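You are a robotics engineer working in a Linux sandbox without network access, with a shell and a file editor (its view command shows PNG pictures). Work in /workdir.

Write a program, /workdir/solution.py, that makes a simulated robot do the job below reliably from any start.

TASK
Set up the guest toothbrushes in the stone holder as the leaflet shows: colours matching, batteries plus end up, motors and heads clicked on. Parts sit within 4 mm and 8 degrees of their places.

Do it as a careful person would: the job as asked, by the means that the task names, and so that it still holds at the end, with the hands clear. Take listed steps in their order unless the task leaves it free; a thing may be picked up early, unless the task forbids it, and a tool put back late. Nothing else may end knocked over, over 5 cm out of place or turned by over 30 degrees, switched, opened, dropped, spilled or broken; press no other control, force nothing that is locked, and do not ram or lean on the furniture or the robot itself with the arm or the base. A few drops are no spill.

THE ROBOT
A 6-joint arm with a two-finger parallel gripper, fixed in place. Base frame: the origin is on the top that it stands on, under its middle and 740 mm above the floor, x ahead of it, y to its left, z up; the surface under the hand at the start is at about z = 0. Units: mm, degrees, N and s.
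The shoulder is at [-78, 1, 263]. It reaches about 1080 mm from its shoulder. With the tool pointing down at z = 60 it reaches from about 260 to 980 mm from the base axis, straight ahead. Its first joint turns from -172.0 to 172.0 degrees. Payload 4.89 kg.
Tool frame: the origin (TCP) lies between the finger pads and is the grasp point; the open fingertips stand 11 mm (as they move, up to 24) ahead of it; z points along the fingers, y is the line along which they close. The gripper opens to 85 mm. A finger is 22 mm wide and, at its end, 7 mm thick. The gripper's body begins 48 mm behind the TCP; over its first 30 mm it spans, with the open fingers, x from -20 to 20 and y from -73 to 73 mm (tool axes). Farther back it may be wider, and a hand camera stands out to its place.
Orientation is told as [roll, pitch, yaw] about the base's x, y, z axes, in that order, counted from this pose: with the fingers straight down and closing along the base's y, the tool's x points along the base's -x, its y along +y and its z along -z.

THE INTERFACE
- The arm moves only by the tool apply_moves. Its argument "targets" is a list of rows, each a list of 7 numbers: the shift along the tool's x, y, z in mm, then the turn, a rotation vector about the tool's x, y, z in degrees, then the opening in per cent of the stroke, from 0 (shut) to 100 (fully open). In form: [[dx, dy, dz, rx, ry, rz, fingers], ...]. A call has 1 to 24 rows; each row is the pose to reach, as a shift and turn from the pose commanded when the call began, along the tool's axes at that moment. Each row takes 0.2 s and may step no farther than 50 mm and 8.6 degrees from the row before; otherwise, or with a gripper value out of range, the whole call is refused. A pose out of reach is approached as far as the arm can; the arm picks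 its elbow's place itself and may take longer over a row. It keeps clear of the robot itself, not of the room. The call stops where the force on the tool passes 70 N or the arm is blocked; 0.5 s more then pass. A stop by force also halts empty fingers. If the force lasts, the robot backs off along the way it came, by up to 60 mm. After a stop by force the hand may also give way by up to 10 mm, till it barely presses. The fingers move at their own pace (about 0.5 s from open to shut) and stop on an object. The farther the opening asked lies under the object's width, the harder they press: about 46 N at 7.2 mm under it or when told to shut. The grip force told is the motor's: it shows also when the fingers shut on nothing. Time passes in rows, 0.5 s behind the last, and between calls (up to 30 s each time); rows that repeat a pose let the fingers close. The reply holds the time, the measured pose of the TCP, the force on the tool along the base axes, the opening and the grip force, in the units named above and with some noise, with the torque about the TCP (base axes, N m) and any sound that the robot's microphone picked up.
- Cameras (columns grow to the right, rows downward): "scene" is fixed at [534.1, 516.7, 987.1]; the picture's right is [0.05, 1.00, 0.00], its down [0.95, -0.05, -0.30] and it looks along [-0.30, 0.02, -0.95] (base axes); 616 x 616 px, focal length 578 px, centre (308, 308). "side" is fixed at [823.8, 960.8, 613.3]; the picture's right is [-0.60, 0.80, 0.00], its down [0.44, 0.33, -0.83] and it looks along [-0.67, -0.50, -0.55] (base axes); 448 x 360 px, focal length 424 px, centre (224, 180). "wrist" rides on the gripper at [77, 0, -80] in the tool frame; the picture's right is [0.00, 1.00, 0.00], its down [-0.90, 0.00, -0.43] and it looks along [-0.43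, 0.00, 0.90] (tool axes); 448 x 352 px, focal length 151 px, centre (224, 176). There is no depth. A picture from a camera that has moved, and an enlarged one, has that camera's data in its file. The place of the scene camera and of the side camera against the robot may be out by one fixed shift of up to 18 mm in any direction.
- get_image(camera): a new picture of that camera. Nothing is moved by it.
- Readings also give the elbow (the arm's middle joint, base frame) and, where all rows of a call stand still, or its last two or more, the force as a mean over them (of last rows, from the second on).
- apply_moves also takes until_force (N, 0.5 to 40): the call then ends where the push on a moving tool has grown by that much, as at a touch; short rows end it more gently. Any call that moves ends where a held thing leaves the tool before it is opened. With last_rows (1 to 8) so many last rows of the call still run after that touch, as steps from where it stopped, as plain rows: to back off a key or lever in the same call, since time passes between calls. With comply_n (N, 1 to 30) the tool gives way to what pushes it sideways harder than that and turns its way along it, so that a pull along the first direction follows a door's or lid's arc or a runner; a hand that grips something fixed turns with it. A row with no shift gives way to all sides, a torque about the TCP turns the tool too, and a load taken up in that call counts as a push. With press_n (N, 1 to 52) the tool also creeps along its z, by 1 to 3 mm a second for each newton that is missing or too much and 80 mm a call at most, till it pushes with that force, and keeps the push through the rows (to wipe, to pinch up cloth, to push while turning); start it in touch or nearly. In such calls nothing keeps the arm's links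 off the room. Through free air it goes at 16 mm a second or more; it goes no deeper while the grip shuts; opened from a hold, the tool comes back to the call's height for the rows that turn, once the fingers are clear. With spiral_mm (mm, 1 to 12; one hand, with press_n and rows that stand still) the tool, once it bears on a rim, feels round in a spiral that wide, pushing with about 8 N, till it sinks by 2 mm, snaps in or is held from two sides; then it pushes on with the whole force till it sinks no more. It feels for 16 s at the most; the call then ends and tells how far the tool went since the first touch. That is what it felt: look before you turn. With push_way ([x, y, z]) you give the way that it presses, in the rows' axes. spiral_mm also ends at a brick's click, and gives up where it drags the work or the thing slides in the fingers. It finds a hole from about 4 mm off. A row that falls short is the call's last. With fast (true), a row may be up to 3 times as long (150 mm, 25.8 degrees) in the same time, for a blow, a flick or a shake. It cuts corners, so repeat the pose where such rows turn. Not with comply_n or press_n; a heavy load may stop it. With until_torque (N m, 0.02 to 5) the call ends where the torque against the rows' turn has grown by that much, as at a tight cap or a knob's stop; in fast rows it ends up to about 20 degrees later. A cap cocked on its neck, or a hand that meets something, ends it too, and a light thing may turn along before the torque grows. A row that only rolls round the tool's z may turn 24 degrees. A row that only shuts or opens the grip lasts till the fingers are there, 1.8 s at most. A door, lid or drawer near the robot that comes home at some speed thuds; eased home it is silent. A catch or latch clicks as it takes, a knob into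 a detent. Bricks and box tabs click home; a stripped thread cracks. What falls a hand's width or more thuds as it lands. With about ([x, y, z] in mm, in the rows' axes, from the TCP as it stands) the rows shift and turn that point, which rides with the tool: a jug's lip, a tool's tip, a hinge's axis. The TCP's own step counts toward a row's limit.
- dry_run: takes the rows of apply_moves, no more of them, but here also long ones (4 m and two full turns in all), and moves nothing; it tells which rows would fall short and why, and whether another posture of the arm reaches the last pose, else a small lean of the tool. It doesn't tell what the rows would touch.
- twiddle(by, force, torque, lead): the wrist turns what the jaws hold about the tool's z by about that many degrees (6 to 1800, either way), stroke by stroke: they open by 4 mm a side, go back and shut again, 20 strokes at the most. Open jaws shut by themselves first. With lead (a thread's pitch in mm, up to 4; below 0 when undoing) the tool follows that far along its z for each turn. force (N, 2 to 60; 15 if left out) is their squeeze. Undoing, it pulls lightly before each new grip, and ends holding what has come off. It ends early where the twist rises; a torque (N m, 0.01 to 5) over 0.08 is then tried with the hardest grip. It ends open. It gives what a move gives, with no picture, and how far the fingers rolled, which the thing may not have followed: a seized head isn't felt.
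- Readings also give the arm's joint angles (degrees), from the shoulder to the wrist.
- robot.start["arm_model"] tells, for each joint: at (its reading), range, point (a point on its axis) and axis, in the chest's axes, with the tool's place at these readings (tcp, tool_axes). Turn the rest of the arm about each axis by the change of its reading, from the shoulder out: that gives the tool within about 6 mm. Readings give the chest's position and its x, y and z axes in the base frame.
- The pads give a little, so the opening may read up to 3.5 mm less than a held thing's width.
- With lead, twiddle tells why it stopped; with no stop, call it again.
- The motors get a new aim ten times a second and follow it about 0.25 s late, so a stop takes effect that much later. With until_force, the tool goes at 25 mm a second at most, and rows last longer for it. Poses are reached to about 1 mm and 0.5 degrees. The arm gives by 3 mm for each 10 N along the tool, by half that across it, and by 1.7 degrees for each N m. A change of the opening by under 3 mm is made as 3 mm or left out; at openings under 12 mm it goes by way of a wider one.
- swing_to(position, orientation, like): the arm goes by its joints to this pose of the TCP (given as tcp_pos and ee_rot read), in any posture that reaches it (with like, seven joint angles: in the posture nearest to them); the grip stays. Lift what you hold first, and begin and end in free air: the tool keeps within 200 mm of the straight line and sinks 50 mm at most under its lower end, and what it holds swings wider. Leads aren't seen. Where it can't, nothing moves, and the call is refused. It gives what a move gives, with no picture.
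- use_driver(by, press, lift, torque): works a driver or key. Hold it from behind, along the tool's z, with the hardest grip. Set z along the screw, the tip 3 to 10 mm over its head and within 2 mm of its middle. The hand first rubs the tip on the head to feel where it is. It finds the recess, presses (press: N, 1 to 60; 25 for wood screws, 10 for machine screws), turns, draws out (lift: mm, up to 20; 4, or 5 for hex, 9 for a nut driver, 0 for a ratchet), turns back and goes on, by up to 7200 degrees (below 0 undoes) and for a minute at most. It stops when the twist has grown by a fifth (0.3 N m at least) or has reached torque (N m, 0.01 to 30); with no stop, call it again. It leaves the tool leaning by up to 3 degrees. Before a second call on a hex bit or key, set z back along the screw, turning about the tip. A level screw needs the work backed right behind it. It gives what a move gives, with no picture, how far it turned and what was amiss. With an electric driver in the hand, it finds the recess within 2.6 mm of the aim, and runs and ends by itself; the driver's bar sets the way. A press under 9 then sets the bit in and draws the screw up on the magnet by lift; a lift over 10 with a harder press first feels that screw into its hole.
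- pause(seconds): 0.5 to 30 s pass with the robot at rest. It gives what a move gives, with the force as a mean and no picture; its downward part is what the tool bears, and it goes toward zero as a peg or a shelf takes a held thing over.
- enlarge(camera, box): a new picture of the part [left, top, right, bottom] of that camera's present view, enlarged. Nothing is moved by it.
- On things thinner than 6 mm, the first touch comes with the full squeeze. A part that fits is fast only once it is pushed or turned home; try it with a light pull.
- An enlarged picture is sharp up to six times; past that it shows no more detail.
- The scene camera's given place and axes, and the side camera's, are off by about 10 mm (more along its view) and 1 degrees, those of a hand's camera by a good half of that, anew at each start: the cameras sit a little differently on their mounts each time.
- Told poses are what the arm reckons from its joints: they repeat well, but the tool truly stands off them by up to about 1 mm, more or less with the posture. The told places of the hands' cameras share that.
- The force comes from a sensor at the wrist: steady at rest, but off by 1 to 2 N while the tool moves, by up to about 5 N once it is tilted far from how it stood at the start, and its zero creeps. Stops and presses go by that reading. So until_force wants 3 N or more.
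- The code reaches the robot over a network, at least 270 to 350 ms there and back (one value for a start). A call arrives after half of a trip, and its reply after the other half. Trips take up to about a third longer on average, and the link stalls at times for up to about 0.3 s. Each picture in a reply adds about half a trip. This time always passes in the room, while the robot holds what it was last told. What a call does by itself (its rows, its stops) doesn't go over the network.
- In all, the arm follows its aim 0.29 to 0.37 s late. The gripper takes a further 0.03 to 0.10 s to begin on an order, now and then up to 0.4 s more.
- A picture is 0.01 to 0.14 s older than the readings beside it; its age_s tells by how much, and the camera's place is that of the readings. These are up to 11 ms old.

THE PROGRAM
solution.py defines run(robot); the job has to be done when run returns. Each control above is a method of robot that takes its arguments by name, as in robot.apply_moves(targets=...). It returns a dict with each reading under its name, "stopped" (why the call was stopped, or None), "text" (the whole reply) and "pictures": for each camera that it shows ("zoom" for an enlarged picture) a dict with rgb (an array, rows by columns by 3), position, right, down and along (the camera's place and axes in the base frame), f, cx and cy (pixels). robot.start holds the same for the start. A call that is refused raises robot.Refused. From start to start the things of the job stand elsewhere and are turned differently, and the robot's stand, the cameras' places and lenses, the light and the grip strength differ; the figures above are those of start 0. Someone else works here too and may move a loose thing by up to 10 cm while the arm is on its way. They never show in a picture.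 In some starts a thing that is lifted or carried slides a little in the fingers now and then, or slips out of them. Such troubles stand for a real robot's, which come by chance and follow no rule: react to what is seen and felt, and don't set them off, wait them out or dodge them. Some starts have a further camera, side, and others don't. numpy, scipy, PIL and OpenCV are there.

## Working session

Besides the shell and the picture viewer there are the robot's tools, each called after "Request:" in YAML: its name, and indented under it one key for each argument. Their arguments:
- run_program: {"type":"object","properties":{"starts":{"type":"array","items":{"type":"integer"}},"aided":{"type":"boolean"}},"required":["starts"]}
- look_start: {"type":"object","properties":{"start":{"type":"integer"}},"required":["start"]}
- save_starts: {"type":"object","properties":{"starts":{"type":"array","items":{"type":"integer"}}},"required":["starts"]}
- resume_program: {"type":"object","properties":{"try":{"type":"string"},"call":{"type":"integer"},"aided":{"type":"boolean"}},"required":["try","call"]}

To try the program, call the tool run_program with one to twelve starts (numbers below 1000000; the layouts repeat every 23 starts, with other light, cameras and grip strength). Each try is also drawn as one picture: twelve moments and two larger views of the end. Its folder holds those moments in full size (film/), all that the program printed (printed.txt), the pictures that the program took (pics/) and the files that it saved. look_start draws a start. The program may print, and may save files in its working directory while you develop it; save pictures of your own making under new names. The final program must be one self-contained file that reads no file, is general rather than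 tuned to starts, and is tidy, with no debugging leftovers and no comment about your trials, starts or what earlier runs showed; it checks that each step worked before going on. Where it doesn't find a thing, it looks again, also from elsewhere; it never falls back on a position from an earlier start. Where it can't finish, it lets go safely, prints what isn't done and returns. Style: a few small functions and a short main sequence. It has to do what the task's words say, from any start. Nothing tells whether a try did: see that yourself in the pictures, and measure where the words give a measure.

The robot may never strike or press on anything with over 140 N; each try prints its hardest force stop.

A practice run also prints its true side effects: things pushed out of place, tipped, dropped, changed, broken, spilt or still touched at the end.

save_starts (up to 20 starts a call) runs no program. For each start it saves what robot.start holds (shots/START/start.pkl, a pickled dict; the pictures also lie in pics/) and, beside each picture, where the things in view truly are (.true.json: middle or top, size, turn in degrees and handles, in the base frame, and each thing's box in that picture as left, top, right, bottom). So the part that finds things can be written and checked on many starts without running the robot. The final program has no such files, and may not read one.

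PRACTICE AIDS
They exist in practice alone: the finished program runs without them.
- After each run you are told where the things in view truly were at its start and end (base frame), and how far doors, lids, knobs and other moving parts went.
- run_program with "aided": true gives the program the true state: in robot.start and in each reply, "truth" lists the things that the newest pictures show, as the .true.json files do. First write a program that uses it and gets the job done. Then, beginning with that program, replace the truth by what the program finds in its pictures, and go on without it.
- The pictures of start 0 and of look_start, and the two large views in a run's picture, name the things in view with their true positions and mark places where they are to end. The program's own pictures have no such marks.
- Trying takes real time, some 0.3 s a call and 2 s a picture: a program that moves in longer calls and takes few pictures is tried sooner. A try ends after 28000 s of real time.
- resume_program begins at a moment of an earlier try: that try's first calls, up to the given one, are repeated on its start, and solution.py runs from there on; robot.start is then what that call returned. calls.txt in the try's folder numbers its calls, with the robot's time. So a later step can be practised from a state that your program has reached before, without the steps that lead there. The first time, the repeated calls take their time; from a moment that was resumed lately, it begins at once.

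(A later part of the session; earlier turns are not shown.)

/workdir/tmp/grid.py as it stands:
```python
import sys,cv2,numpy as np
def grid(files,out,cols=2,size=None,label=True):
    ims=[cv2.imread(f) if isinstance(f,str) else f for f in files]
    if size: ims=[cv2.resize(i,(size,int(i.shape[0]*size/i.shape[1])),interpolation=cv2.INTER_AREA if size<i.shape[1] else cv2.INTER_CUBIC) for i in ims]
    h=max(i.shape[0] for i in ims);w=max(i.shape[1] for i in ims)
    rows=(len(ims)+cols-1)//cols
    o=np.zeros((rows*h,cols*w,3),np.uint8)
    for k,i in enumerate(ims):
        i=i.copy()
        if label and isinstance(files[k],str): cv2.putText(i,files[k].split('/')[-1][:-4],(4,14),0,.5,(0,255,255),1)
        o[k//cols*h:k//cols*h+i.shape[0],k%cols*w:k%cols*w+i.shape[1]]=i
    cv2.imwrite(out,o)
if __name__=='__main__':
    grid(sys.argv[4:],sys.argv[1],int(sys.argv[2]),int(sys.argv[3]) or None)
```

```bash
cd /workdir && cat src/d_arm.py
```

```text
# ------------------------------------------------------------------------------------- the arm

SHOULDER = np.array([60., 0., 263.])  # where the first two axes cross
UPPER_ARM, FOREARM, SIDESTEP, WRIST, HAND = 425, 392, 134, 100, 242
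JOINT_RANGE = np.array([[-165, -20, 8, -60, 20, -172], [165, 105, 160, 268, 160, 172]])
STROKE = 85
OVERHEAD = 112  # clears every loose thing, wherever it has been put


def joints(T):
    """The joint angles for tool poses, with the elbow up and the wrist turned outward."""
    x, z = T[..., :3, 0], T[..., :3, 2]
    centre = T[..., :3, 3] - HAND * z - SHOULDER
    aside = np.arcsin(np.minimum(SIDESTEP / norm(centre[..., :2], axis=-1), 1))
    q1 = np.arctan2(centre[..., 1], centre[..., 0]) - aside
    ahead = np.stack([np.cos(q1), np.sin(q1), 0 * q1], -1)
    left = np.cross(UP, ahead)
    link = unit(np.cross(z, left))
    out, high = dot(centre - WRIST * link, ahead), dot(centre - WRIST * link, UP)
    stretch = (out ** 2 + high ** 2 - UPPER_ARM ** 2 - FOREARM ** 2) / (2 * UPPER_ARM * FOREARM)
    q3 = np.arccos(np.clip(stretch, -1, 1))
    q2 = np.arctan2(out, high) - np.arctan2(FOREARM * np.sin(q3), UPPER_ARM + FOREARM * np.cos(q3))
    q4 = q2 + q3 + np.arctan2(dot(link, UP), dot(link, ahead))
    q6 = np.arctan2(dot(x, np.cross(link, z)), -dot(x, link))
    return np.degrees(np.stack([q1, q2, q3, q4, np.radians(angle(z, left)), q6], -1))


def skeleton(q):
    """The tool's poses for joint angles, and the places of the elbow and the three wrist joints."""
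    q1, q2, q3, q4, q5, q6 = np.moveaxis(np.radians(q), -1, 0)[..., None]
    ahead = np.cos(q1) * [1, 0, 0] + np.sin(q1) * [0, 1, 0]
    left = np.cross(UP, ahead)
    upper, fore, link = (np.sin(a) * ahead + np.cos(a) * UP
                         for a in (q2, q2 + q3, q2 + q3 - q4 + np.pi / 2))
    links = [SHOULDER + UPPER_ARM * upper, FOREARM * fore, SIDESTEP * left, WRIST * link]
    places = np.cumsum(links, axis=0)
    z = np.cos(q5) * left + np.sin(q5) * np.cross(left, link)
    x = np.sin(q6) * np.cross(link, z) - np.cos(q6) * link
    T = pose(places[3] + HAND * z)
    T[..., :3, :3] = np.stack([x, np.cross(z, x), z], -1)
    return T, places


def slack(T):
    """How far tool poses are inside what the arm can do without meeting itself or its mast."""
    q = joints(T)
    wrist = skeleton(q)[1][1] - SHOULDER
    wrist[..., 2] = np.maximum(wrist[..., 2], 0)
    to_ends = np.minimum(q - JOINT_RANGE[0], JOINT_RANGE[1] - q).min(-1)
    to_mast = q[..., 1] + 15 - .27 * np.maximum(q[..., 0] - 60, 0)
    return np.min([to_ends, to_mast, (norm(wrist, axis=-1) - 170) / 4], axis=0)


def tips(width):
    """How far the fingertips stand ahead of the TCP."""
    return np.sqrt(57.5 ** 2 - (width / 2 - 5.7) ** 2) - 33


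def beads(a, b, radius):
    """A row of balls (x, y, z, radius)."""
    count = int(norm(np.subtract(b, a)) / radius / 1.3) + 2
    return np.c_[np.linspace(a, b, count), np.full(count, radius)]


def hand_balls(width):
    """Balls that fill the gripper and its camera, in the tool's frame."""
    y, tip = width / 2, tips(width)
    quarter = np.vstack([beads((7.5, y + 3.5, tip - 3.5), (7.5, y + 3.5, tip - 36), 4),
                         beads((4, y + 7, tip - 14), (4, y + 7, tip - 36), 7),
                         beads((3, y + 16, tip - 47), (3, 58, -70), 14),
                         beads((10, y + 6, tip - 52), (10, 14, -74), 10)])
    return np.vstack([quarter * (a, b, 1, 1) for a, b in product((1, -1), repeat=2)] + [
        beads((0, -52, -86), (0, 52, -86), 22), beads((0, 0, -108), (0, 0, -200), 43),
        beads((-41, -5, -94), (-41, -5, -110), 18), beads((-41, 5, -94), (-41, 5, -110), 18),
        beads((50, 0, -112), (84, 0, -96), 24)])


def arm_balls(T, balls):
    """The given balls of the tool and those of the arm's links, in the base frame."""
    places = skeleton(joints(T))[1]
    upper_arm = SHOULDER + places[2] - places[1], places[0] + places[2] - places[1]
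    links = np.concatenate([np.linspace(a, b, 4)[1:] for a, b in (upper_arm, *zip(places, places[1:]))])
    centres = np.concatenate([put(T, balls[:, :3]), np.moveaxis(links, 0, -2)], axis=-2)
    return centres, np.r_[balls[:, 3], np.full(len(links), 62)]


def lowest(T, balls):
    centres, radii = arm_balls(T, balls)
    return (centres[..., 2] - radii).min(-1)


def clearance(T, balls, things):
    centres, radii = arm_balls(T, balls)
    gaps = [(thing.gap(centres, radii + 20) - radii).min(-1) for thing in things]
    return np.minimum(np.min(gaps, axis=0), 20)


def paced(path, step):
    """Poses along a path, at most one row's shift and turn apart."""
    moves = inv(path[:-1]) @ path[1:]
    shifts, turns = moves[:, :3, 3], turn_of(moves)
    efforts = np.maximum(norm(shifts, axis=1) / step, norm(turns, axis=1) / 7) + 1e-6
    stops = np.linspace(0, efforts.sum(), int(efforts.sum()) + 2)[1:]
    along = np.interp(stops, np.r_[0, np.cumsum(efforts)], np.arange(len(path)))
    leg = np.minimum(np.int32(along), len(moves) - 1)
    share = (along - leg)[:, None]
    return path[leg] @ pose(share * shifts[leg], share * turns[leg])


class Arm:
    """Moves the robot and keeps its latest readings."""

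    def __init__(self, robot, table):
        self.robot, self.table, self.opening = robot, table, STROKE
        self.held = self.grip = self.gripped = self.in_hand = None
        self.clicked = False
        self.note(robot.start)

    def note(self, reply):
        turn = Rotation.from_euler('xyz', reply['ee_rot'], degrees=True).as_rotvec(degrees=True)
        self.pose = pose(reply['tcp_pos'], turn) @ DOWN
        self.flipped = reply['joint angles'][5] < 0
        self.width, self.push = reply['gripper_width'], reply['contact_force'][2]
        self.clicked |= any(sound in str(reply.get('heard')) for sound in ('snap', 'click'))
        if self.held:
            self.held.pose = self.pose @ self.in_hand
            if self.width < self.opening + .8:
                self.held.lose()
                self.held = None
                raise Trouble('it slipped out of the fingers')
        return reply['stopped'] or next((reply[key] for key in reply if 'out of reach' in key), None)

    def balls(self):
        """Balls that fill the gripper and what it holds."""
        if not self.held:
            return hand_balls(self.opening)
        radius = self.held.size[:2].max() / 2
        ends = put(self.in_hand, np.outer((radius, self.held.size[2] - radius), UP))
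        return np.vstack([hand_balls(self.width), beads(*ends, radius)])

    def rows(self, path):
        steps = inv(self.pose) @ path
        turns, fingers = turn_of(steps), np.full(len(steps), 100 * self.opening / STROKE)
        for before, turn in zip(turns, turns[1:]):
            turn -= 360 * unit(turn) * (norm(turn - before) > 180)
        return np.c_[steps[:, :3, 3], turns, fingers].tolist()

    def move(self, *path, step=40, **options):
        """Goes straight from pose to pose; tells why it stopped, if it did."""
        path = paced(np.array([self.pose, *path]), step)
        for first in range(0, len(path), 20):
            rows = self.rows(path[first:first + 20])
            stopped = self.note(self.robot.apply_moves(targets=rows, **options))
            if stopped:
                return stopped

    def lift(self, by, **options):
        return self.move(raised(self.pose, by), **options)

    def hold_still(self, rows, **options):
        still = [[0] * 6 + [100 * self.opening / STROKE]] * rows
        self.note(self.robot.apply_moves(targets=still, **options))

    def jaws(self, opening):
        self.opening = float(np.clip(opening, 0, STROKE))
        self.hold_still(2)

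    def settle(self, goal):
        """Comes exactly to a pose; a short last step is the most accurate."""
        for _ in range(3):
            self.move(raised(goal, 2.5))
            self.move(goal)
            if norm((self.pose - goal)[:2, 3]) < .3:
                break

    def arc(self, start, goal):
        """A way by the joints, raised over whatever is in it; None if the arm can't follow it."""
        line, balls = skeleton(np.linspace(joints(start), joints(goal), 40))[0], self.balls()
        lifts = np.maximum(OVERHEAD - lowest(line, balls), 0) + np.arange(0, 300, 20)[:, None]
        clear = clearance(raised(line, lifts), balls, self.table.known(self.held)) > 12
        needed = np.where(clear, lifts, 1000).min(0)
        apart = norm(line[:, None, :2, 3] - line[:, :2, 3], axis=-1)
        path = raised(line, (needed - .7 * np.maximum(apart - 20, 0)).max(1))
        return path if slack(path).min() > min(slack(start), 0) - 2 else None

    def route(self, start, goal):
        """One arc, else two by way of an easy posture, else None."""
        q = (joints(start) + joints(goal)) / 2
        for stops in ((start, goal), (start, skeleton([q[0], 15, 90, 105, 90, q[5]])[0], goal)):
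            arcs = [self.arc(a, b) for a, b in zip(stops, stops[1:])]
            if all(arc is not None for arc in arcs):
                return np.vstack(arcs)

    def can_reach(self, first, second):
        """Whether the robot itself agrees that it can go to one pose and then to another."""
        path = []
        for start, goal in ((self.pose, first), (first, second)):
            route = self.route(start, goal)
            if route is None:
                return False
            path += [*route[np.linspace(0, len(route) - 1, 10, dtype=int)], goal]
        return 'would fall short' not in self.robot.dry_run(targets=self.rows(path))

    def travel(self, goal):
        """Goes up, over and down to a pose."""
        path = self.route(self.pose, goal)
        if path is None:
            raise Trouble('there is no clear way')
        for stretch in (path[:1], path[1:], goal[None]):
            if abs(stretch[-1] - self.pose).max() > 1 or len(stretch) > 1:
                stopped = self.move(*stretch)
                if stopped:
                    raise Trouble(f'the arm fell short ({stopped})')

    def visit(self, goal):
        """Travels with an empty hand, and comes to rest; tells whether it got there."""
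        try:
            self.travel(goal)
        except Trouble:
            return False
        self.hold_still(1)
        return True

    def swing(self, goal):
        """Goes by the joints, into the posture that joints() assumes."""
        turn = Rotation.from_matrix((goal @ DOWN)[:3, :3]).as_euler('xyz', degrees=True)
        self.note(self.robot.swing_to(position=goal[:3, 3].tolist(), orientation=turn.tolist(),
                                      like=np.insert(joints(goal), 2, 0).tolist()))
```

```bash
cd /workdir && cat src/e_eye.py
```

```text
# ------------------------------------------------------------------------------------- looking

FLAT = (10, 10, 0, 0, 0, 10)        # the play of a thing that rests on a level top
FREE = (5, 5, 5, 8, 8, 8)
GOOD_FIT, FAIR_FIT, POOR_FIT = .58, .42, .28  # shares of edges that agree
SURVEY_HEIGHT = 390
TABLE_TINT = (.72, .59, .51)        # against the holder's stone


class Eye:
    """Finds and measures things with the hand's camera."""

    def __init__(self, robot, arm, table):
        self.robot, self.arm, self.table = robot, arm, table
        self.mount, self.stone, self.random = pose(), None, np.random.default_rng(0)
        scene = self.view_of(robot.start['pictures']['scene'])
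        self.middle = scene.on_level(scene.centre, 0)
        self.whole = self.view_of(robot.start['pictures']['wrist'])
        self.lens = inv(arm.pose) @ self.whole.told

    def view_of(self, picture):
        balls, stone = self.arm.balls(), self.stone
        balls = balls[norm(balls[:, :3] - (84, 0, -96), axis=1) > 45]
        balls[:, :3] = put(self.arm.pose, balls[:, :3])
        if stone is None:
            stone = np.median(picture['rgb'][:200], axis=(0, 1)) / TABLE_TINT
        return View(picture, self.mount, stone, self.table.known(), balls)

    def picture(self):
        return self.view_of(self.robot.get_image(camera='wrist')['pictures']['wrist'])

    def enlarge(self, centre, share):
        half = self.whole.size / 2 * np.clip(share, 1 / 6, 1)
        centre = np.clip(centre, half, self.whole.size - half)
        frame = np.int32(np.round([*(centre - half), *(centre + half)])).tolist()
        return self.view_of(self.robot.enlarge(camera='wrist', box=frame)['pictures']['zoom'])

    def zoom(self, points):
        """An enlarged picture that takes in the points."""
        self.whole.pose = self.arm.pose @ self.lens @ self.mount
        pixels = np.clip(self.whole.pixels(points), 0, self.whole.size)
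        return self.enlarge((pixels.min(0) + pixels.max(0)) / 2,
                            max(np.ptp(pixels, axis=0) / self.whole.size))

    def vantages(self, centre):
        """Takes the camera to places high around a point, one after the other."""
        bearing = np.degrees(np.arctan2(*(centre - SHOULDER)[1::-1]))
        above = pose((*centre[:2], SURVEY_HEIGHT), UP * (bearing + 5))
        poses = above @ spins(4) @ pose((-90, 0, 0)) @ DOWN
        poses = poses[np.argsort(joints(poses)[:, 5] * -np.sign(joints(self.arm.pose)[5]))]
        usable = (slack(poses) > 0) & (clearance(poses, self.arm.balls(), self.table.known()) > 15)
        return filter(self.arm.visit, poses[usable])

    def face(self, point, thing, earlier=(), distance=200, steep=35, side=None):
        """Takes the camera to where it sees a point well: from the side given, else from another
        one than earlier views."""
        count, draw, balls = 1500, self.random.uniform, self.arm.balls()
        turns = pose(turn=self.random.normal(0, (15, 15, 0), (count, 3))) @ spins(count) @ DOWN
        rays = unit(draw((-.5, -.5, 1), (.5, -.05, 1), (count, 3))) * draw(1, 2, (count, 1))
        poses = pose(point) @ turns @ pose(-put(self.lens, rays * distance))
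        sights = put(poses, self.lens[:3, 3]) - point
        cost = (abs(joints(poses) - joints(self.arm.pose)).max(1) / 8 + norm(rays, axis=1) * 25
                + abs(angle(sights, UP) - steep) / 2 + np.maximum(10 - slack(poses), 0)
                + 40 * covered(point, point + sights, self.table.known(thing))
                + sum(np.maximum(65 - angle(sights, view.place - point), 0) for view in earlier)
                + (0 if side is None else angle(sights, side)))
        usable = (slack(poses) > 2) & (lowest(poses, balls) > OVERHEAD)
        poses = poses[usable][np.argsort(cost[usable])]
        poses = poses[clearance(poses, balls, self.table.known()) > 15]
        if not any(map(self.arm.visit, poses[:12])):
            raise Trouble(f'there is no place from which to see the {thing.name}')

    def recognise(self, view, thing, unusual):
        """Searches a view for a thing, and makes sure of it in an enlarged picture."""
        attitudes, tried = thing.attitudes(self.table.rests(thing, unusual)), []
        for score, guess in search(view, thing, attitudes):
            centre = put(guess, thing.middle)
            if (score < .25 or len(tried) == 2 or any(norm(centre - c) < thing.size.max() for c in tried)
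                    or not self.table.allows(thing, guess) or not view.shows(centre[None], thing)[0]):
                continue
            tried.append(centre)
            close = self.zoom(centre + FACETS * (thing.size.max() / 2 + 20))
            fits = [fit([close], thing, T, (10, 10, 1, 2, 2, 10), reach=thing.size.max() / 14)
                    for _, T in search(close, thing, attitudes)[:8] if self.table.allows(thing, T)]
            T, quality = max(fits, key=lambda f: f[1], default=(None, 0))
            if quality > GOOD_FIT and close.shows(put(T, thing.corners), thing).mean() > .5:
                return self.table.enter(thing, T)

    def sweep(self, place):
        """Views of the table: round a place first, if one is given, then all over, from many sides."""
        views = []
        for _ in range(0 if place is None else 2):
            self.face(place * (1, 1, 0) + 40 * UP, self.table.holder, views, distance=330, steep=25)
            views.append(self.zoom(place * (1, 1, 0) + circle(20, 170)))
            yield views[-1]
        outward = unit((self.middle - SHOULDER) * (1, 1, 0))
        for shift in (0, 170, -100):
            for _ in self.vantages(self.middle + shift * outward):
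                for share in product((.5, .2, .8), (.42, .2)):
                    yield self.enlarge(self.whole.size * share, .41)

    def find(self, things):
        """Looks till all of the things are known."""
        for number, view in enumerate(self.sweep(things[0].last_place)):
            for thing in things:
                if thing.pose is None:
                    self.recognise(view, thing, thing.last_place is not None or number >= 24)
            if all(thing.pose is not None for thing in things):
                return
        raise Missing(', '.join(thing.name for thing in things if thing.pose is None))

    def calibrate(self, views):
        """Corrects the camera's mounting and its colours by the views of the holder."""
        holder = self.table.holder
        for reach in (12, 2):
            holder.pose, quality = fit(views, holder, holder.pose, FLAT, reach=reach,
                                       mount_play=(5, 5, 5, .6, .6, .6))
        self.mount = inv(views[0].told) @ views[0].pose
        stone = put(holder.pose, box(range(-100, 50, 10), (-30, 30), (38,)))[None]
        self.stone = np.median([sample(view.rgb, view.pixels(stone)) for view in views], axis=(0, 1, 2))
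        return quality

    def find_leaflet(self, views):
        leaflet, best = self.table.leaflet, 15
        for view in views:
            view.pose = view.told @ self.mount
        guesses = [fit([view], leaflet, T, FLAT, reach=12)
                   for view in views for T in leaflet_guesses(view, leaflet)]
        for guess in (T for T, quality in guesses if quality > .3):
            T, quality = fit(views, leaflet, guess, FLAT, reach=12)
            evidence = quality ** 2 * sum(len(outline(view, leaflet, T)[0]) for view in views)
            if quality > .35 and evidence > best:
                leaflet.pose, best = T, evidence

    def get_bearings(self):
        """Finds the holder and the leaflet from above, and calibrates the camera on the holder."""
        holder = self.table.holder
        for shift in circle(0, 60, count=3) * [[0], [1], [1]]:
            holder.pose, wide, close = None, [], []
            for _ in self.vantages(self.middle + shift):
                wide.append(self.picture())
                if holder.pose is None:
                    self.recognise(wide[-1], holder, False)
                if holder.pose is not None:
                    close.append(self.zoom(holder.bounds(holder.pose, 20)))
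                    self.calibrate(close)
            self.find_leaflet(wide)
            if holder.pose is not None and self.table.leaflet.pose is not None:
                for x in (-60, 0, -60, 0):
                    self.face(put(holder.pose, (x, 0, 40)), holder, close[4:], 170, 30)
                    close.append(self.zoom(put(holder.pose, box((-125, 125 + 2 * x), (-45, 45), (38,)))))
                if self.calibrate(close) > GOOD_FIT:
                    return
        raise Missing('holder or leaflet')

    def inspect(self, thing):
        """Measures a thing from two sides; tells whether it is where it was thought to be."""
        views, T = [], thing.pose
        for play, enough in ((5, 5, 1, 2, 2, 8), POOR_FIT), (FREE, FAIR_FIT):
            top = put(T, thing.middle * (1, 1, 1.7 if T[2, 2] > .9 and thing.button is None else 1))
            self.face(top, thing, views, max(190, thing.size.max()))
            views.append(self.zoom(thing.bounds(T, 10)))
            T, quality = fit(views, thing, T, play if thing.grips else FLAT, reach=5)
            if quality < enough:
                return False
        self.table.enter(thing, fit(views, thing, T, FREE if thing.grips else FLAT, reach=2)[0])
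        return thing.button is None or T[2, 2] < .9 or self.find_button(thing, views)

    def find_button(self, motor, views):
        """Looks at a standing motor from further sides, till its button is seen squarely."""
        for remaining in range(4, -1, -1):
            T = turn_to_button(views, motor, motor.pose)
            if T is not None:
                motor.pose = fit(views, motor, T, (.3, .3, 0, 0, 0, 8), T, reach=2)[0]
            sides = circle(0, 1) if T is None else motor.pose[None, :3, :3] @ FRONT
            askew = np.min([angle(sides, view.place - motor.centre) for view in views], axis=0)
            if T is not None and askew[0] < 65 - 3 * remaining or not remaining:
                return T is not None
            self.face(motor.centre, motor, distance=190, steep=50, side=sides[askew.argmax()])
            views.append(self.zoom(motor.bounds(motor.pose, 10)))

    def locate(self, thing):
        """Makes sure of where a thing is, searching for it if need be."""
        for _ in range(3):
            if thing.pose is None:
                self.find([thing])
            if self.inspect(thing):
                return
            thing.lose()
        raise Trouble(f'the {thing.name} is not clearly seen')

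    def review(self, place, *but):
        """Checks the things around a place; finds those that have gone, and tells if any had."""
        near = [thing for thing in self.table.loose if thing not in but and not thing.done
                and (thing.pose is None or norm((thing.centre - place)[:2]) < 180 + thing.size[0] / 2)]
        shown = [thing.bounds(thing.pose, 10) for thing in near if thing.pose is not None]
        view = self.zoom(np.vstack(shown)) if shown else None
        gone = [thing for thing in near if thing.pose is None
                or view.shows(put(thing.pose, thing.corners), thing).mean() > .7
                and fit([view], thing, thing.pose, (1, 1, 0, 0, 0, 1), reach=2)[1] < POOR_FIT]
        for thing in gone:
            self.locate(thing)
        return bool(gone)

    def track(self, thing):
        """Measures a thing once more from where the hand is; tells whether it is still there."""
        view = self.zoom(thing.bounds(thing.pose, 6))
        T, quality = fit([view], thing, thing.pose, (3, 3, 0, 0, 0, 2), reach=3)
        if quality > FAIR_FIT:
            thing.pose = T
        return quality > FAIR_FIT

    def measure_held(self):
        """Measures how the part sits in the fingers; tells how far its foot has shifted."""
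        arm, part = self.arm, self.arm.held
        view = self.zoom(part.bounds(part.pose, 8))
        view.balls = view.balls[:len(hand_balls(arm.width)) - 3]
        lean = np.degrees(np.arctan2(arm.in_hand[0, 2], arm.in_hand[2, 2]))
        pads = arm.pose @ pose((0, 0, tips(arm.width) - 11), (0, lean, 0))
        drops, play = (0, 6, 12), (3, .3, 3, .3, 5, 5)
        if arm.grip.taper:  # the jaws tell how far it has slid
            drops, play = [(arm.gripped - arm.width) / arm.grip.taper], (1, .3, .1, .3, 5, 1)
        slides = [pads @ pose(-drop * UP, (0, tilt, 0)) @ inv(pads)
                  for drop, tilt in product(drops, (0, -6, 6, -14, 14))]
        fits = [fit([view], part, slide @ part.pose, play, pads) for slide in slides]
        arm.gripped = arm.width
        T, quality = max(fits, key=lambda f: f[1] + .03 * (f is fits[0]))
        if quality < POOR_FIT:
            return 0
        shift, part.pose, arm.in_hand = norm((T - part.pose)[:3, 3]), T, inv(arm.pose) @ T
        return shift
```

```bash
cd /workdir && cat src/f_job.py; cat dev/debug.py; cat dev/build.sh; cat dev/ed.py
```

```text
# ------------------------------------------------------------------------------------ planning

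LEANS = (0, 10, 20, 30, 40, 50, 60, 75, 90, 110, 130, 160)
SPARE = 11  # how much wider than a part the jaws open round it


def holds(part, grip):
    """Tool poses for a grip, in the part's frame; on a lying part the tips stay off the ground."""
    leans = [lean for lean in {*LEANS, *np.negative(LEANS)} if abs(lean) >= grip.least_lean]
    turns, leans = np.array(list(product(grip.turns, leans))).T
    T = (part.pose @ pose(grip.height * UP, np.outer(turns, UP)) @ DOWN
         @ pose(turn=np.outer(leans, (0, 1, 0))) @ pose((0, 0, 11 - tips(grip.width))))
    T = T[T[:, 2, 2] < -.3]
    corners = box((-11, 11), np.multiply((-1, 1), grip.width / 2 + 7), (tips(grip.width),))
    ground = put(part.pose, part.corners)[:, 2].min()
    lifts = np.maximum(ground + 2 - put(T, corners)[..., 2].min(1), 0)
    T = T @ pose(np.outer(lifts / T[:, 2, 2], UP))
    return inv(part.pose) @ T[(lifts == 0) | (abs(T[:, 2, 1]) < .15)]


def hardship(T, width, things):
    """What it costs to work in these tool poses: leaning, tight room, or joints near their ends."""
    balls, cost = hand_balls(width), np.full(T.shape[:-2], np.inf)
    usable = (T[..., 2, 2] < -.2) & (slack(T) > 0)
    T = T[usable]
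    low, room = lowest(T, balls), clearance(T, balls, things)
    ease = np.minimum(slack(T), slack(raised(T, np.maximum(OVERHEAD + 45 - low, 45))))
    cost[usable] = np.where((low > 0) & (room > 0) & (ease > 0),
                            (angle(T[:, :3, 2], -UP) / 20) ** 2 + 40 / (room + 1) + 10 / (ease + 2), np.inf)
    return cost


def destinations(table, part):
    """Poses to take a part to, and their drawbacks: its seat, else a free spot for a new grip."""
    spot = pose(table.free_spot(part)) @ spins(24)
    groups = [(spot, 14)]
    if part.button is None or part.pose[2, 2] > .9:  # the button is only known on a standing motor
        groups.append((table.seats(part), 0))
    if part.pose[2, 2] < .9:
        groups += [(spot @ T, 30) for T in part.lying()[:1] @ spins(24)
                   if abs(part.pose[2, 2]) > .9 or T[2, :2] @ unit(part.pose[2, :2]) > .99][:1]
    return (np.vstack([poses for poses, _ in groups]),
            np.concatenate([np.full(len(poses), cost) for poses, cost in groups]))


def placing_costs(table, part, width, goals, drawbacks, in_part):
    """The cost of each way to hold the part (rows) with each destination (columns)."""
    T = goals @ in_part[:, None]
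    swing = abs(joints(T) - joints(part.pose @ in_part)[:, None]).max(-1)
    askew = (drawbacks == 0) * part.clicks * (angle(T[..., :3, 2], -UP) / 9) ** 2
    others = table.known(part, *([] if part.base is table.holder else [part.base]))
    return hardship(T, width + SPARE, others) + drawbacks + askew + swing / 150


def plan(arm, table, part, random):
    """The best grip that the arm can do, the tool's pose on the part, and where to take it."""
    goals, drawbacks = destinations(table, part)
    options = []
    for grip in part.grips:
        in_part = holds(part, grip)
        picking = hardship(part.pose @ in_part, grip.width + SPARE, table.known(part))
        picking += (in_part[:, :3, 0] @ FRONT < 0) * (part.symmetry == 1)  # its front is out of sight
        picking += random.uniform(0, .3, len(picking))
        in_part, picking = in_part[picking < np.inf], picking[picking < np.inf]
        if len(in_part):
            costs = picking[:, None] + placing_costs(table, part, grip.width, goals, drawbacks, in_part)
            options += [(cost.min(), grip, T, goals[cost.argmin()]) for T, cost in zip(in_part, costs)]
    for cost, grip, in_part, goal in sorted(options, key=lambda option: option[0])[:40]:
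        if cost < np.inf and arm.can_reach(part.pose @ in_part, goal @ in_part):
            return grip, in_part, goal
    raise Trouble('there is no room to grip it')


# ------------------------------------------------------------------------------------ handling

def take(arm, eye, part, grip, in_part):
    """Closes the fingers on a part, after a last look from just above it."""
    arm.jaws(grip.width + SPARE)
    top = put(part.pose, part.corners)[:, 2].max()
    hover = top + 15 - lowest(part.pose @ in_part, arm.balls())
    arm.travel(raised(part.pose @ in_part, max(hover, OVERHEAD - top + hover - 15)))
    if not eye.track(part):
        raise Trouble('it is no longer where it was')
    arm.move(raised(part.pose @ in_part, hover))
    if not eye.track(part):
        raise Trouble('it is no longer where it was')
    arm.settle(raised(part.pose @ in_part, hover - 6))
    if arm.move(part.pose @ in_part, step=5, until_force=8):
        raise Trouble('the fingers met something')
    arm.jaws(grip.width - grip.squeeze)
    if not max(arm.opening + 1, grip.width - 4.5) < arm.width < grip.width + 3:
        arm.jaws(grip.width + SPARE)
        raise Trouble('the fingers did not close on it')
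    arm.held, arm.grip, arm.gripped, arm.in_hand = part, grip, arm.width, inv(arm.pose) @ part.pose
    arm.in_hand[1, 3] -= put(arm.in_hand, grip.height * UP)[1]


def let_go(arm):
    arm.held = None
    arm.jaws(arm.width + SPARE)


def press(arm, part, most):
    """Presses down till the part clicks or the force is reached, then eases off."""
    start, height = arm.push, arm.pose[2, 3]
    while not arm.clicked and arm.push < most and arm.pose[2, 3] > height - part.entry - 4:
        if arm.lift(-2.5):
            break
    part.pressed |= arm.clicked or arm.push > 55
    arm.lift(max(.3 * (arm.push - start), 1.5))


def insert(arm, eye, table, part):
    """Brings the held part into its seat and lets go of it there."""
    for attempt in range(5):
        if not eye.track(part.base):
            eye.locate(table.holder)
            raise Trouble(f'the {part.base.name} is no longer where it was')
        shift = eye.measure_held()
        seat = nearest(table.seats(part), part.pose)
        hover, goal = (raised(seat, z) @ inv(arm.in_hand) for z in (part.entry + 25, 0))
        if shift > 3:
            arm.move(hover)
            continue
        arm.settle(raised(goal, part.entry + 15))
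        arm.clicked = False
        arm.move(raised(goal, -4), step=4, until_force=10 if part.clicks else 6)
        if attempt and part.pose[2, 3] - seat[2, 3] > part.entry - 3:
            arm.hold_still(3, press_n=10, spiral_mm=3, push_way=(-arm.pose[2, :3]).tolist())
        if part.pose[2, 3] - seat[2, 3] < part.entry - 3:
            if part.clicks:
                press(arm, part, 40)
            return let_go(arm)
        arm.move(hover)
    raise Trouble('it does not go into its seat')


def set_down(arm, eye, part, goal):
    """Stands or lays the held part on the table."""
    for _ in range(3):
        shift = eye.measure_held()
        arm.move(raised(goal, 12) @ inv(arm.in_hand))
        if shift < 3:
            break
    arm.lift(-25, step=4, until_force=4)
    let_go(arm)


def deliver(arm, eye, table, goal=None):
    """Takes the held part to the goal, or to the best place for the way that it is held."""
    part = arm.held
    if goal is None:
        goals, drawbacks = destinations(table, part)
        goals, drawbacks = goals[drawbacks > 0], drawbacks[drawbacks > 0]
        goal = goals[placing_costs(table, part, arm.width, goals, drawbacks, inv(arm.in_hand)[None]).argmin()]
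    seated = abs(goal[2, 3] - part.seat[2]) < 1 and goal[2, 2] > .9
    above = raised(goal, part.entry + 25 if seated else OVERHEAD)
    arm.travel(above @ inv(arm.in_hand))
    if eye.review(goal[:3, 3], part, table.holder):
        raise Trouble('things have been moved')
    if seated:
        insert(arm, eye, table, part)
    else:
        arm.lift(30 - OVERHEAD)
        set_down(arm, eye, part, goal)


def push_home(arm, table, part):
    """Presses on a part's top with the shut fingertips."""
    tops = pose(put(part.pose, part.size * UP)) @ spins(24) @ DOWN @ pose((0, 0, -tips(0)))
    cost = hardship(tops, 0, table.known(part)) + abs(joints(tops) - joints(arm.pose)).max(1) / 150
    if cost.min() == np.inf:
        raise Trouble('there is no room to press it')
    arm.jaws(0)
    arm.travel(raised(tops[cost.argmin()], 12))
    arm.clicked = False
    if not arm.lift(-16 - part.entry, step=4, until_force=6):
        raise Trouble('its top was not felt')
    press(arm, part, 58 if part.clicks else 30)
    arm.lift(15)


def twist(arm, table, part):
    """Turns the held part in its seat."""
    goal = nearest(table.seats(part), part.pose)
    goal[:3, 3] = part.pose[:3, 3]
    arm.move(goal @ inv(arm.in_hand))
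    let_go(arm)


def advance(arm, eye, table, part):
    """Looks at a part, and does the next thing that it needs."""
    eye.locate(part)
    off = inv(nearest(table.seats(part), part.pose)) @ part.pose
    aside = norm(put(off, UP * (part.entry + part.size[2]) / 2)[:2])
    entered = aside < 3.5 and off[2, 3] < part.entry and angle(off[:3, 2], UP) < 12
    part.pressed &= entered
    straight = not part.symmetry or abs(turn_of(off)[2]) < 5
    home = off[2, 3] < 2.5 and (part.pressed or not part.clicks)
    if entered and straight and home:
        part.done = True
    elif entered and straight:
        push_home(arm, table, part)
    elif not eye.review(part.centre, part):
        grip, in_part, goal = plan(arm, table, part, eye.random)
        take(arm, eye, part, grip, in_part)
        if entered:
            twist(arm, table, part)
        else:
            deliver(arm, eye, table, goal)


def recover(arm, eye, table):
    """Gets the hand empty and clear after a step that failed."""
    for _ in range(3):
        try:
            arm.lift(max(OVERHEAD - lowest(arm.pose, arm.balls()), 10))
            if arm.held:
                deliver(arm, eye, table)
            return
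        except Trouble as trouble:
            print(f'While setting it down: {trouble}.')


def start_up(arm, eye):
    """Raises the hand; a wrist that is turned inward is swung over above the work."""
    arm.lift(max(330 - arm.pose[2, 3], 0))
    if arm.flipped:
        bearing = np.degrees(np.arctan2(*(eye.middle - SHOULDER)[1::-1]))
        over = arm.pose.copy()
        over[:3, 3] = put(pose(SHOULDER, bearing * UP), (470, 0, SURVEY_HEIGHT - SHOULDER[2]))
        arm.move(over)
        arm.swing(over)


def assemble(arm, eye, table):
    """Works on the first part that is not done, till none is left that can be."""
    steps = dict.fromkeys(table.parts, 12)
    while True:
        part = next((part for part in table.parts if steps[part] and not part.done
                     and (part.base.done or part.base is table.holder)), None)
        if part is None:
            return
        steps[part] -= 1
        try:
            advance(arm, eye, table, part)
        except Trouble as trouble:
            print(f'The {part.name}: {trouble}.')
            recover(arm, eye, table)


def run(robot):
    table = Table()
    arm = Arm(robot, table)
    eye = Eye(robot, arm, table)
    try:
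        start_up(arm, eye)
        eye.get_bearings()
        eye.find([table.block, *table.parts])
        assemble(arm, eye, table)
    except (Missing, Trouble, robot.Refused) as reason:
        print(f'Gave up: {reason!r}')
    recover(arm, eye, table)
    undone = [part.name for part in table.parts if not part.done]
    print('Not done: ' + ', '.join(undone) if undone else 'The set is complete.')


# ---- development logging
import pickle, time, traceback
LOG=[]; PICS=[]; CALLS=[]; G={}; _print=print; T0=time.time(); np.set_printoptions(precision=1,suppress=True,linewidth=200)
def log(*a): LOG.append('%d|%d '%(G.get('n',0),len(PICS)-1)+' '.join(str(x) for x in a))
def print(*a):
    log('PRINT',*a); G['p']=G.get('p',0)+1
    if G['p']<4 or a[0][:4] in('Not ','Gave') or 'complete' in a[0]: _print(str(a[0])[:100])
def ps(T): return 'None' if T is None else '(%.1f %.1f %.1f | tilt %.1f yaw %.1f)'%(*T[:3,3],angle(T[:3,2],UP),np.degrees(np.arctan2(T[1,0],T[0,0]) if abs(T[2,2])>.7 else np.arctan2(T[1,2],T[0,2])))
class Spy:
    def __init__(s,r): s.r=r; s.start=r.start; s.Refused=r.Refused
    def __getattr__(s,k):
        def call(**kw):
            o=getattr(s.r,k)(**kw); G['n']=G.get('n',0)+1; G['last']=o; CALLS.append((k,kw,{a:b for a,b in o.items() if a not in('pictures','text','truth')}))
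            if o.get('stopped') or o.get('heard') or 'press_n' in kw: log(' stop',str(o.get('stopped'))[:90].replace('the force on the tool changed by as much as was asked; the commanded','touch'),o.get('heard'),o.get('tcp_pos'),o.get('contact_force'),o.get('gripper_width'))
            for key in o:
                if 'short' in key or 'out of reach' in key: log(' SHORT',k,o[key][:110])
            for p in (o.get('pictures') or {}).values():
                e=G['eye']; PICS.append(dict(p,rgb=cv2.imencode('.png',p['rgb'])[1],tag=G.get('tag',''),tool=e.arm.pose,width=e.arm.width,mount=e.mount,stone=e.stone,truth=o.get('truth'),held=e.arm.held and e.arm.held.name,poses={t.name:t.pose for t in e.table.known()},fits=[]))
            return o
        return call
def wrap(owner,name,after):
    f=getattr(owner,name) if owner else globals()[name]
    def g(*a,**k):
        old=G.get('tag'); G['tag']=name if name!='fit' else old
        try: r=f(*a,**k)
        finally: G['tag']=old
        after(r,*a,**k); return r
    setattr(owner,name,g) if owner else globals().__setitem__(name,g)
def tru(t):
    if t.pose is None or not PICS[-1]['truth']: return ''
    c=[x for x in PICS[-1]['truth'] if x['name'].split()[-1]==('battery' if t.name[0]=='b' else t.name.split()[-1])]
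    if not c: return ''
    x=min(c,key=lambda x:norm(x['centre']-t.centre)); return 'err %s yaw %s tilt %s'%(t.centre-x['centre'],x['yaw'],x['tilt'])
def a_fit(r,views,t,*a,**k):
    G['q']=r[1]; G.setdefault('qs',[]).append(int(r[1]*100))
    if t.name!='leaflet': PICS[-1]['fits'].append((t.name,)+r)
wrap(None,'fit',a_fit)
wrap(Eye,'__init__',lambda r,e,*a: G.update(eye=e))
def a_rec(r,e,v,t,u):
    if G.get('qs') and G.get('rec')!=len(PICS): log('recognise',t.name,ps(t.pose),max([f[2] for f in PICS[-1]['fits']]+[0]).__round__(2),tru(t)) if PICS[-1]['tag']=='recognise' else 0
    G['rec']=len(PICS)
wrap(Eye,'recognise',a_rec)
wrap(Eye,'get_bearings',lambda r,e: log('bearings',ps(e.table.holder.pose),ps(e.table.leaflet.pose),e.mount[:3,3],turn_of(e.mount),e.stone,'q%.2f'%G['q']))
wrap(Eye,'inspect',lambda r,e,t: log('inspect',t.name,r,ps(t.pose),'q%.2f'%G['q'],tru(t)))
wrap(Eye,'track',lambda r,e,t: log(' track',t.name,ps(t.pose),'q%.2f'%G['q'],tru(t)))
wrap(Eye,'review',lambda r,*a: r and log('review: moved'))
wrap(Eye,'measure_held',lambda r,e: log(' held shift %.1f'%r,e.arm.in_hand[:3,3],e.arm.in_hand[:3,2]*57.3,e.arm.width,G['qs'][-15::5],max(G['qs'][-5 if e.arm.grip.taper else -15:]),tru(e.arm.held)))
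wrap(None,'plan',lambda r,arm,tb,p,*a: log('PLAN',p.name,'h',r[0].height,'lean %.0f'%angle(r[1][:3,2],-UP),'room %.1f %.1f'%(clearance(p.pose@r[1],hand_balls(r[0].width+SPARE),tb.known(p)),clearance(r[2]@r[1],hand_balls(r[0].width+SPARE),tb.known(p,p.base))),'goal',ps(r[2])))
wrap(None,'take',lambda r,a,*x: log(' took',a.width,G['last']['grip_force'],a.in_hand[:3,3],a.in_hand[:3,2]*57.3))
wrap(None,'press',lambda r,a,p,*x: log(' pressed',p.pressed,a.push,ps(p.pose)))
_lg=let_go
def let_go(a): log(' let go',ps(a.held.pose),G['last']['contact_force']); _lg(a)
_run=run
def run(robot):
    try: _run(Spy(robot))
    except Exception: log(traceback.format_exc()); _print(traceback.format_exc()[-500:])
    log('cpu %.0f wall %.0f'%(time.process_time(),time.time()-T0))
    open('log.txt','w').write('\n'.join(LOG)+'\n'); pickle.dump((PICS,CALLS),open('log.pkl','wb'))
#!/bin/bash
# dev/build.sh [final]
cd /workdir; cat src/*.py > solution.py; [ "$1" = final ] || cat dev/debug.py >> solution.py; python3 -c "import solution" && wc -l solution.py
def sub(p,*pairs):
    p='/workdir/'+p; s=open(p).read()
    for a,b in pairs:
        if isinstance(a,tuple):
            i=s.index(a[0]); j=s.index(a[1],i) if a[1] else len(s); s=s[:i]+b+s[j:]
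        else:
            assert s.count(a)==1,(p,a,s.count(a)); s=s.replace(a,b)
    open(p,'w').write(s)
```

```bash
cd /workdir && cat dev/off2.py; cat tmp/showlog.py; nproc; free -g
```

```text
import pickle,glob,sys,time,os
sys.path.insert(0,'tmp')
from grid import grid
for f in sorted(glob.glob('src/*.py')): exec(open(f).read())
np.set_printoptions(precision=2,suppress=True,linewidth=200)
def load(d):
    return pickle.load(open(d+'/log.pkl','rb'))[0]
def draw(v,pairs,z=1.,text=''):
    im=cv2.resize(v.rgb[:,:,::-1],None,fx=z,fy=z,interpolation=cv2.INTER_CUBIC)
    for k,(th,T) in enumerate(pairs):
        for u in (v.pixels(outline(v,th,T)[0])+.5)*z-.5: cv2.circle(im,(int(round(u[0])),int(round(u[1]))),1,[(255,0,255),(0,255,255),(255,255,0)][k%3],-1)
    cv2.putText(im,text,(4,18),0,.6,(0,255,255),2)
    return im
def scene(L,i,table=None):
    """view and table as they were at picture i"""
    l=dict(L[i]); l['rgb']=cv2.imdecode(l['rgb'],1)
    if table is None:
        table=Table()
        for t in (table.leaflet,*table.loose): t.pose=l['poses'].get(t.name)
    b=hand_balls(l['width']); b=b[norm(b[:,:3]-(84,0,-96),axis=1)>45]; b[:,:3]=put(l['tool'],b[:,:3])
    last=L[-1]
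    return View(l,last['mount'],last['stone'],table.known(),b),table
def by(table,name): return [t for t in table.loose if t.name==name][0]
def ps(T): return 'None' if T is None else '(%.1f %.1f %.1f | tilt %.1f yaw %.1f)'%(*T[:3,3],angle(T[:3,2],UP),np.degrees(np.arctan2(T[1,0],T[0,0]) if abs(T[2,2])>.7 else np.arctan2(T[1,2],T[0,2])))
def raw(L,i,tb,mount=None,stone=None):
    l=dict(L[i]); l['rgb']=cv2.imdecode(l['rgb'],1)
    b=hand_balls(l['width']); b=b[norm(b[:,:3]-(84,0,-96),axis=1)>45]; b[:,:3]=put(l['tool'],b[:,:3])
    return View(l,pose() if mount is None else mount,np.median(l['rgb'][:200],axis=(0,1))/TABLE_TINT if stone is None else stone,tb.known(),b)
import sys,pickle,cv2
sys.path.insert(0,'tmp')
from grid import grid
L=pickle.load(open(sys.argv[1]+'/log.pkl','rb'))[0]
idx=eval(sys.argv[2]); cols=int(sys.argv[3]); size=int(sys.argv[4]) if len(sys.argv)>4 else None
ims=[]
for i in idx:
    im=cv2.imdecode(L[i]['rgb'],1)[:,:,::-1].copy(); cv2.putText(im,f"{i} {L[i]['tag']}",(4,14),0,.5,(0,255,255),1); ims.append(im)
grid(ims,'tmp/a.png',cols,size)
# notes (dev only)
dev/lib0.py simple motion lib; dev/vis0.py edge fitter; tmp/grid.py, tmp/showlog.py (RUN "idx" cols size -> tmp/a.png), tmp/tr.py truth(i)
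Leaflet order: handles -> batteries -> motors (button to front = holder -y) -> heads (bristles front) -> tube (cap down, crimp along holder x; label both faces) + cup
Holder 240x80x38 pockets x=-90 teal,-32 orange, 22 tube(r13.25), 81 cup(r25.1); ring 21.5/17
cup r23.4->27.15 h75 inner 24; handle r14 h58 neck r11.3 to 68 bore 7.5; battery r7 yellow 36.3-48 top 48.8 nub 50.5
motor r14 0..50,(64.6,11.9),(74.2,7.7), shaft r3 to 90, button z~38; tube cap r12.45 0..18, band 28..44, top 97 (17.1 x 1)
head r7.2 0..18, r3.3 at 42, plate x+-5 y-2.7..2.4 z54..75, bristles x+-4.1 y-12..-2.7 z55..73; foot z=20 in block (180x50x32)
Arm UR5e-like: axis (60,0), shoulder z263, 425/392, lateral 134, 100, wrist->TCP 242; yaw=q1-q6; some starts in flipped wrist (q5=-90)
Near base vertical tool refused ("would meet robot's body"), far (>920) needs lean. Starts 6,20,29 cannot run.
Motion: steps <1mm ignored; long moves err ~0.5-1mm (commanded==measured afterwards), 2mm moves err 0.15, pure z moves lateral err 0.15. tip ahead of TCP = 11+sqrt(57.5^2-(w/2-5.7)^2)-44
Seats: handle foot z=8, battery foot z=38 (drops in, loose). until_force stop text: 'the force on the tool changed by as much as was asked' (then relaxes)
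2
               total        used        free      shared  buff/cache   available
Mem:               3           0           3           0           0           3
Swap:              0           0           0
```

```bash
cd /workdir && head -30 runs/017_start4/log.txt; head -30 runs/017_start2/log.txt; grep -h bearings runs/01[67]_start*/log.txt
```

```text
5|1 recognise holder None 0.42 
10|4 recognise holder None 0.13 
15|7 recognise holder None 0.15 
20|10 recognise holder None 0.21 
25|13 recognise holder None 0.19 
29|15 recognise holder None 0.47 
34|18 recognise holder None 0.28 
38|20 recognise holder None 0.4 
42|22 recognise holder None 0.42 
46|24 recognise holder None 0.52 
51|26 recognise holder None 0.56 
51|26 PRINT Gave up: Missing('holder or leaflet')
52|26 PRINT Not done: teal handle, orange handle, battery for the teal handle, battery for the orange handle, teal motor, orange motor, teal head, orange head, toothpaste, cup
52|26 cpu 135 wall 358
5|1 recognise holder (346.2 416.7 0.0 | tilt 0.0 yaw 37.1) 0.63 err [-12.8  -0.3   0. ] yaw 35.0 tilt 0
36|14 recognise holder (348.5 430.0 0.0 | tilt 0.0 yaw 35.8) 0.93 err [-10.5  13.    0. ] yaw 35.0 tilt 0
69|27 recognise holder (352.2 429.0 0.0 | tilt 0.0 yaw 35.5) 0.92 err [-6.8 12.   0. ] yaw 35.0 tilt 0
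89|34 PRINT Gave up: Missing('holder or leaflet')
90|34 PRINT Not done: teal handle, orange handle, battery for the teal handle, battery for the orange handle, teal motor, orange motor, teal head, orange head, toothpaste, cup
90|34 cpu 51 wall 242
28|12 bearings (391.4 374.6 0.0 | tilt 0.0 yaw -179.4) (39.9 586.9 -0.0 | tilt 0.0 yaw 91.7) [ 1.9 -1.4 -4.5] [0.6 0.3 0.1] [175. 167. 150.] q0.78
27|12 bearings (179.9 553.6 0.0 | tilt 0.0 yaw -10.0) (7.6 431.4 0.0 | tilt 0.0 yaw 95.2) [ 4.6 -1.   5.4] [ 0.1 -0.8 -0. ] [141. 133. 120.] q0.86
31|12 bearings (180.8 370.3 0.0 | tilt 0.0 yaw 179.5) (-56.4 514.4 0.0 | tilt 0.0 yaw 85.9) [-0.9  0.1 -2.6] [-0.6  0.   0.1] [148. 145. 141.] q0.88
30|12 bearings (496.0 -182.5 0.0 | tilt 0.0 yaw -5.7) (572.9 43.7 0.0 | tilt 0.0 yaw -3.2) [ 2.1 -0.7  5. ] [ 0.  -0.5  0.2] [172. 159. 142.] q0.85
28|12 bearings (233.9 533.3 0.0 | tilt 0.0 yaw 8.8) (-85.9 615.1 0.0 | tilt 0.0 yaw 86.9) [-2.1  0.6  3.9] [ 0.2  0.1 -0.5] [138. 131. 120.] q0.86
28|12 bearings (318.2 417.9 0.0 | tilt 0.0 yaw 102.2) (-44.5 551.2 0.0 | tilt 0.0 yaw 90.7) [-0.2 -5.4  3.1] [-0.2  0.2  0.1] [153. 148. 134.] q0.89
29|12 bearings (135.8 453.6 0.0 | tilt 0.0 yaw -104.5) (-1.9 473.8 0.0 | tilt 0.0 yaw 84.7) [-1.5  0.8 -4.3] [-0.7 -0.5  0.3] [167. 159. 158.] q0.85
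34|12 bearings (216.1 516.5 0.0 | tilt 0.0 yaw 83.5) (21.5 506.3 0.0 | tilt 0.0 yaw 83.9) [-1.6 -4.1  5.2] [ 0.5  0.6 -0.1] [130.  129.5 123. ] q0.87
31|12 bearings (470.6 -136.1 0.0 | tilt 0.0 yaw 39.8) (723.1 -80.4 -0.0 | tilt 0.0 yaw -51.7) [-4.3  5.3  3.9] [0.2 0.2 0.1] [160. 153. 135.] q0.87
31|12 bearings (144.1 505.8 0.0 | tilt 0.0 yaw -5.2) (-47.9 483.4 0.0 | tilt 0.0 yaw 91.4) [ -4.7  -1.7 -10.8] [ 0.2  0.2 -0.2] [144.  134.  123.5] q0.83
36|12 bearings (331.6 637.3 0.0 | tilt 0.0 yaw 151.3) (-35.3 375.1 0.0 | tilt 0.0 yaw 78.6) [-1.1  2.2 -0.2] [-1.1  0.  -0.1] [149. 144. 137.] q0.82
33|12 bearings (121.5 542.0 0.0 | tilt 0.0 yaw -141.9) (-35.5 695.9 0.0 | tilt 0.0 yaw 43.0) [-3.5 -1.7 -2.9] [ 0.4  0.7 -0. ] [168. 152. 135.] q0.85
32|12 bearings (401.6 457.8 0.0 | tilt 0.0 yaw -121.0) (64.5 428.9 0.0 | tilt 0.0 yaw 86.4) [-4.5  4.3  3.4] [ 0.4 -0.1 -0. ] [151. 153. 150.] q0.87
32|12 bearings (195.9 387.1 -0.0 | tilt 0.0 yaw -111.7) (-10.4 520.7 0.0 | tilt 0.0 yaw 90.2) [ 6.1 -1.5 -1.3] [0.4 0.4 0.3] [157. 144. 129.] q0.90
32|12 bearings (275.0 643.7 0.0 | tilt 0.0 yaw 178.1) (-20.0 587.2 0.0 | tilt 0.0 yaw 97.2) [ 5.8 -6.9  9.3] [ 0.1 -0.3  0. ] [172. 156. 137.] q0.85
31|12 bearings (318.2 418.0 0.0 | tilt 0.0 yaw 102.2) (-44.3 550.9 0.0 | tilt 0.0 yaw 90.7) [-0.5 -5.1  3.2] [-0.2  0.3  0.1] [155. 150. 136.] q0.88
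```

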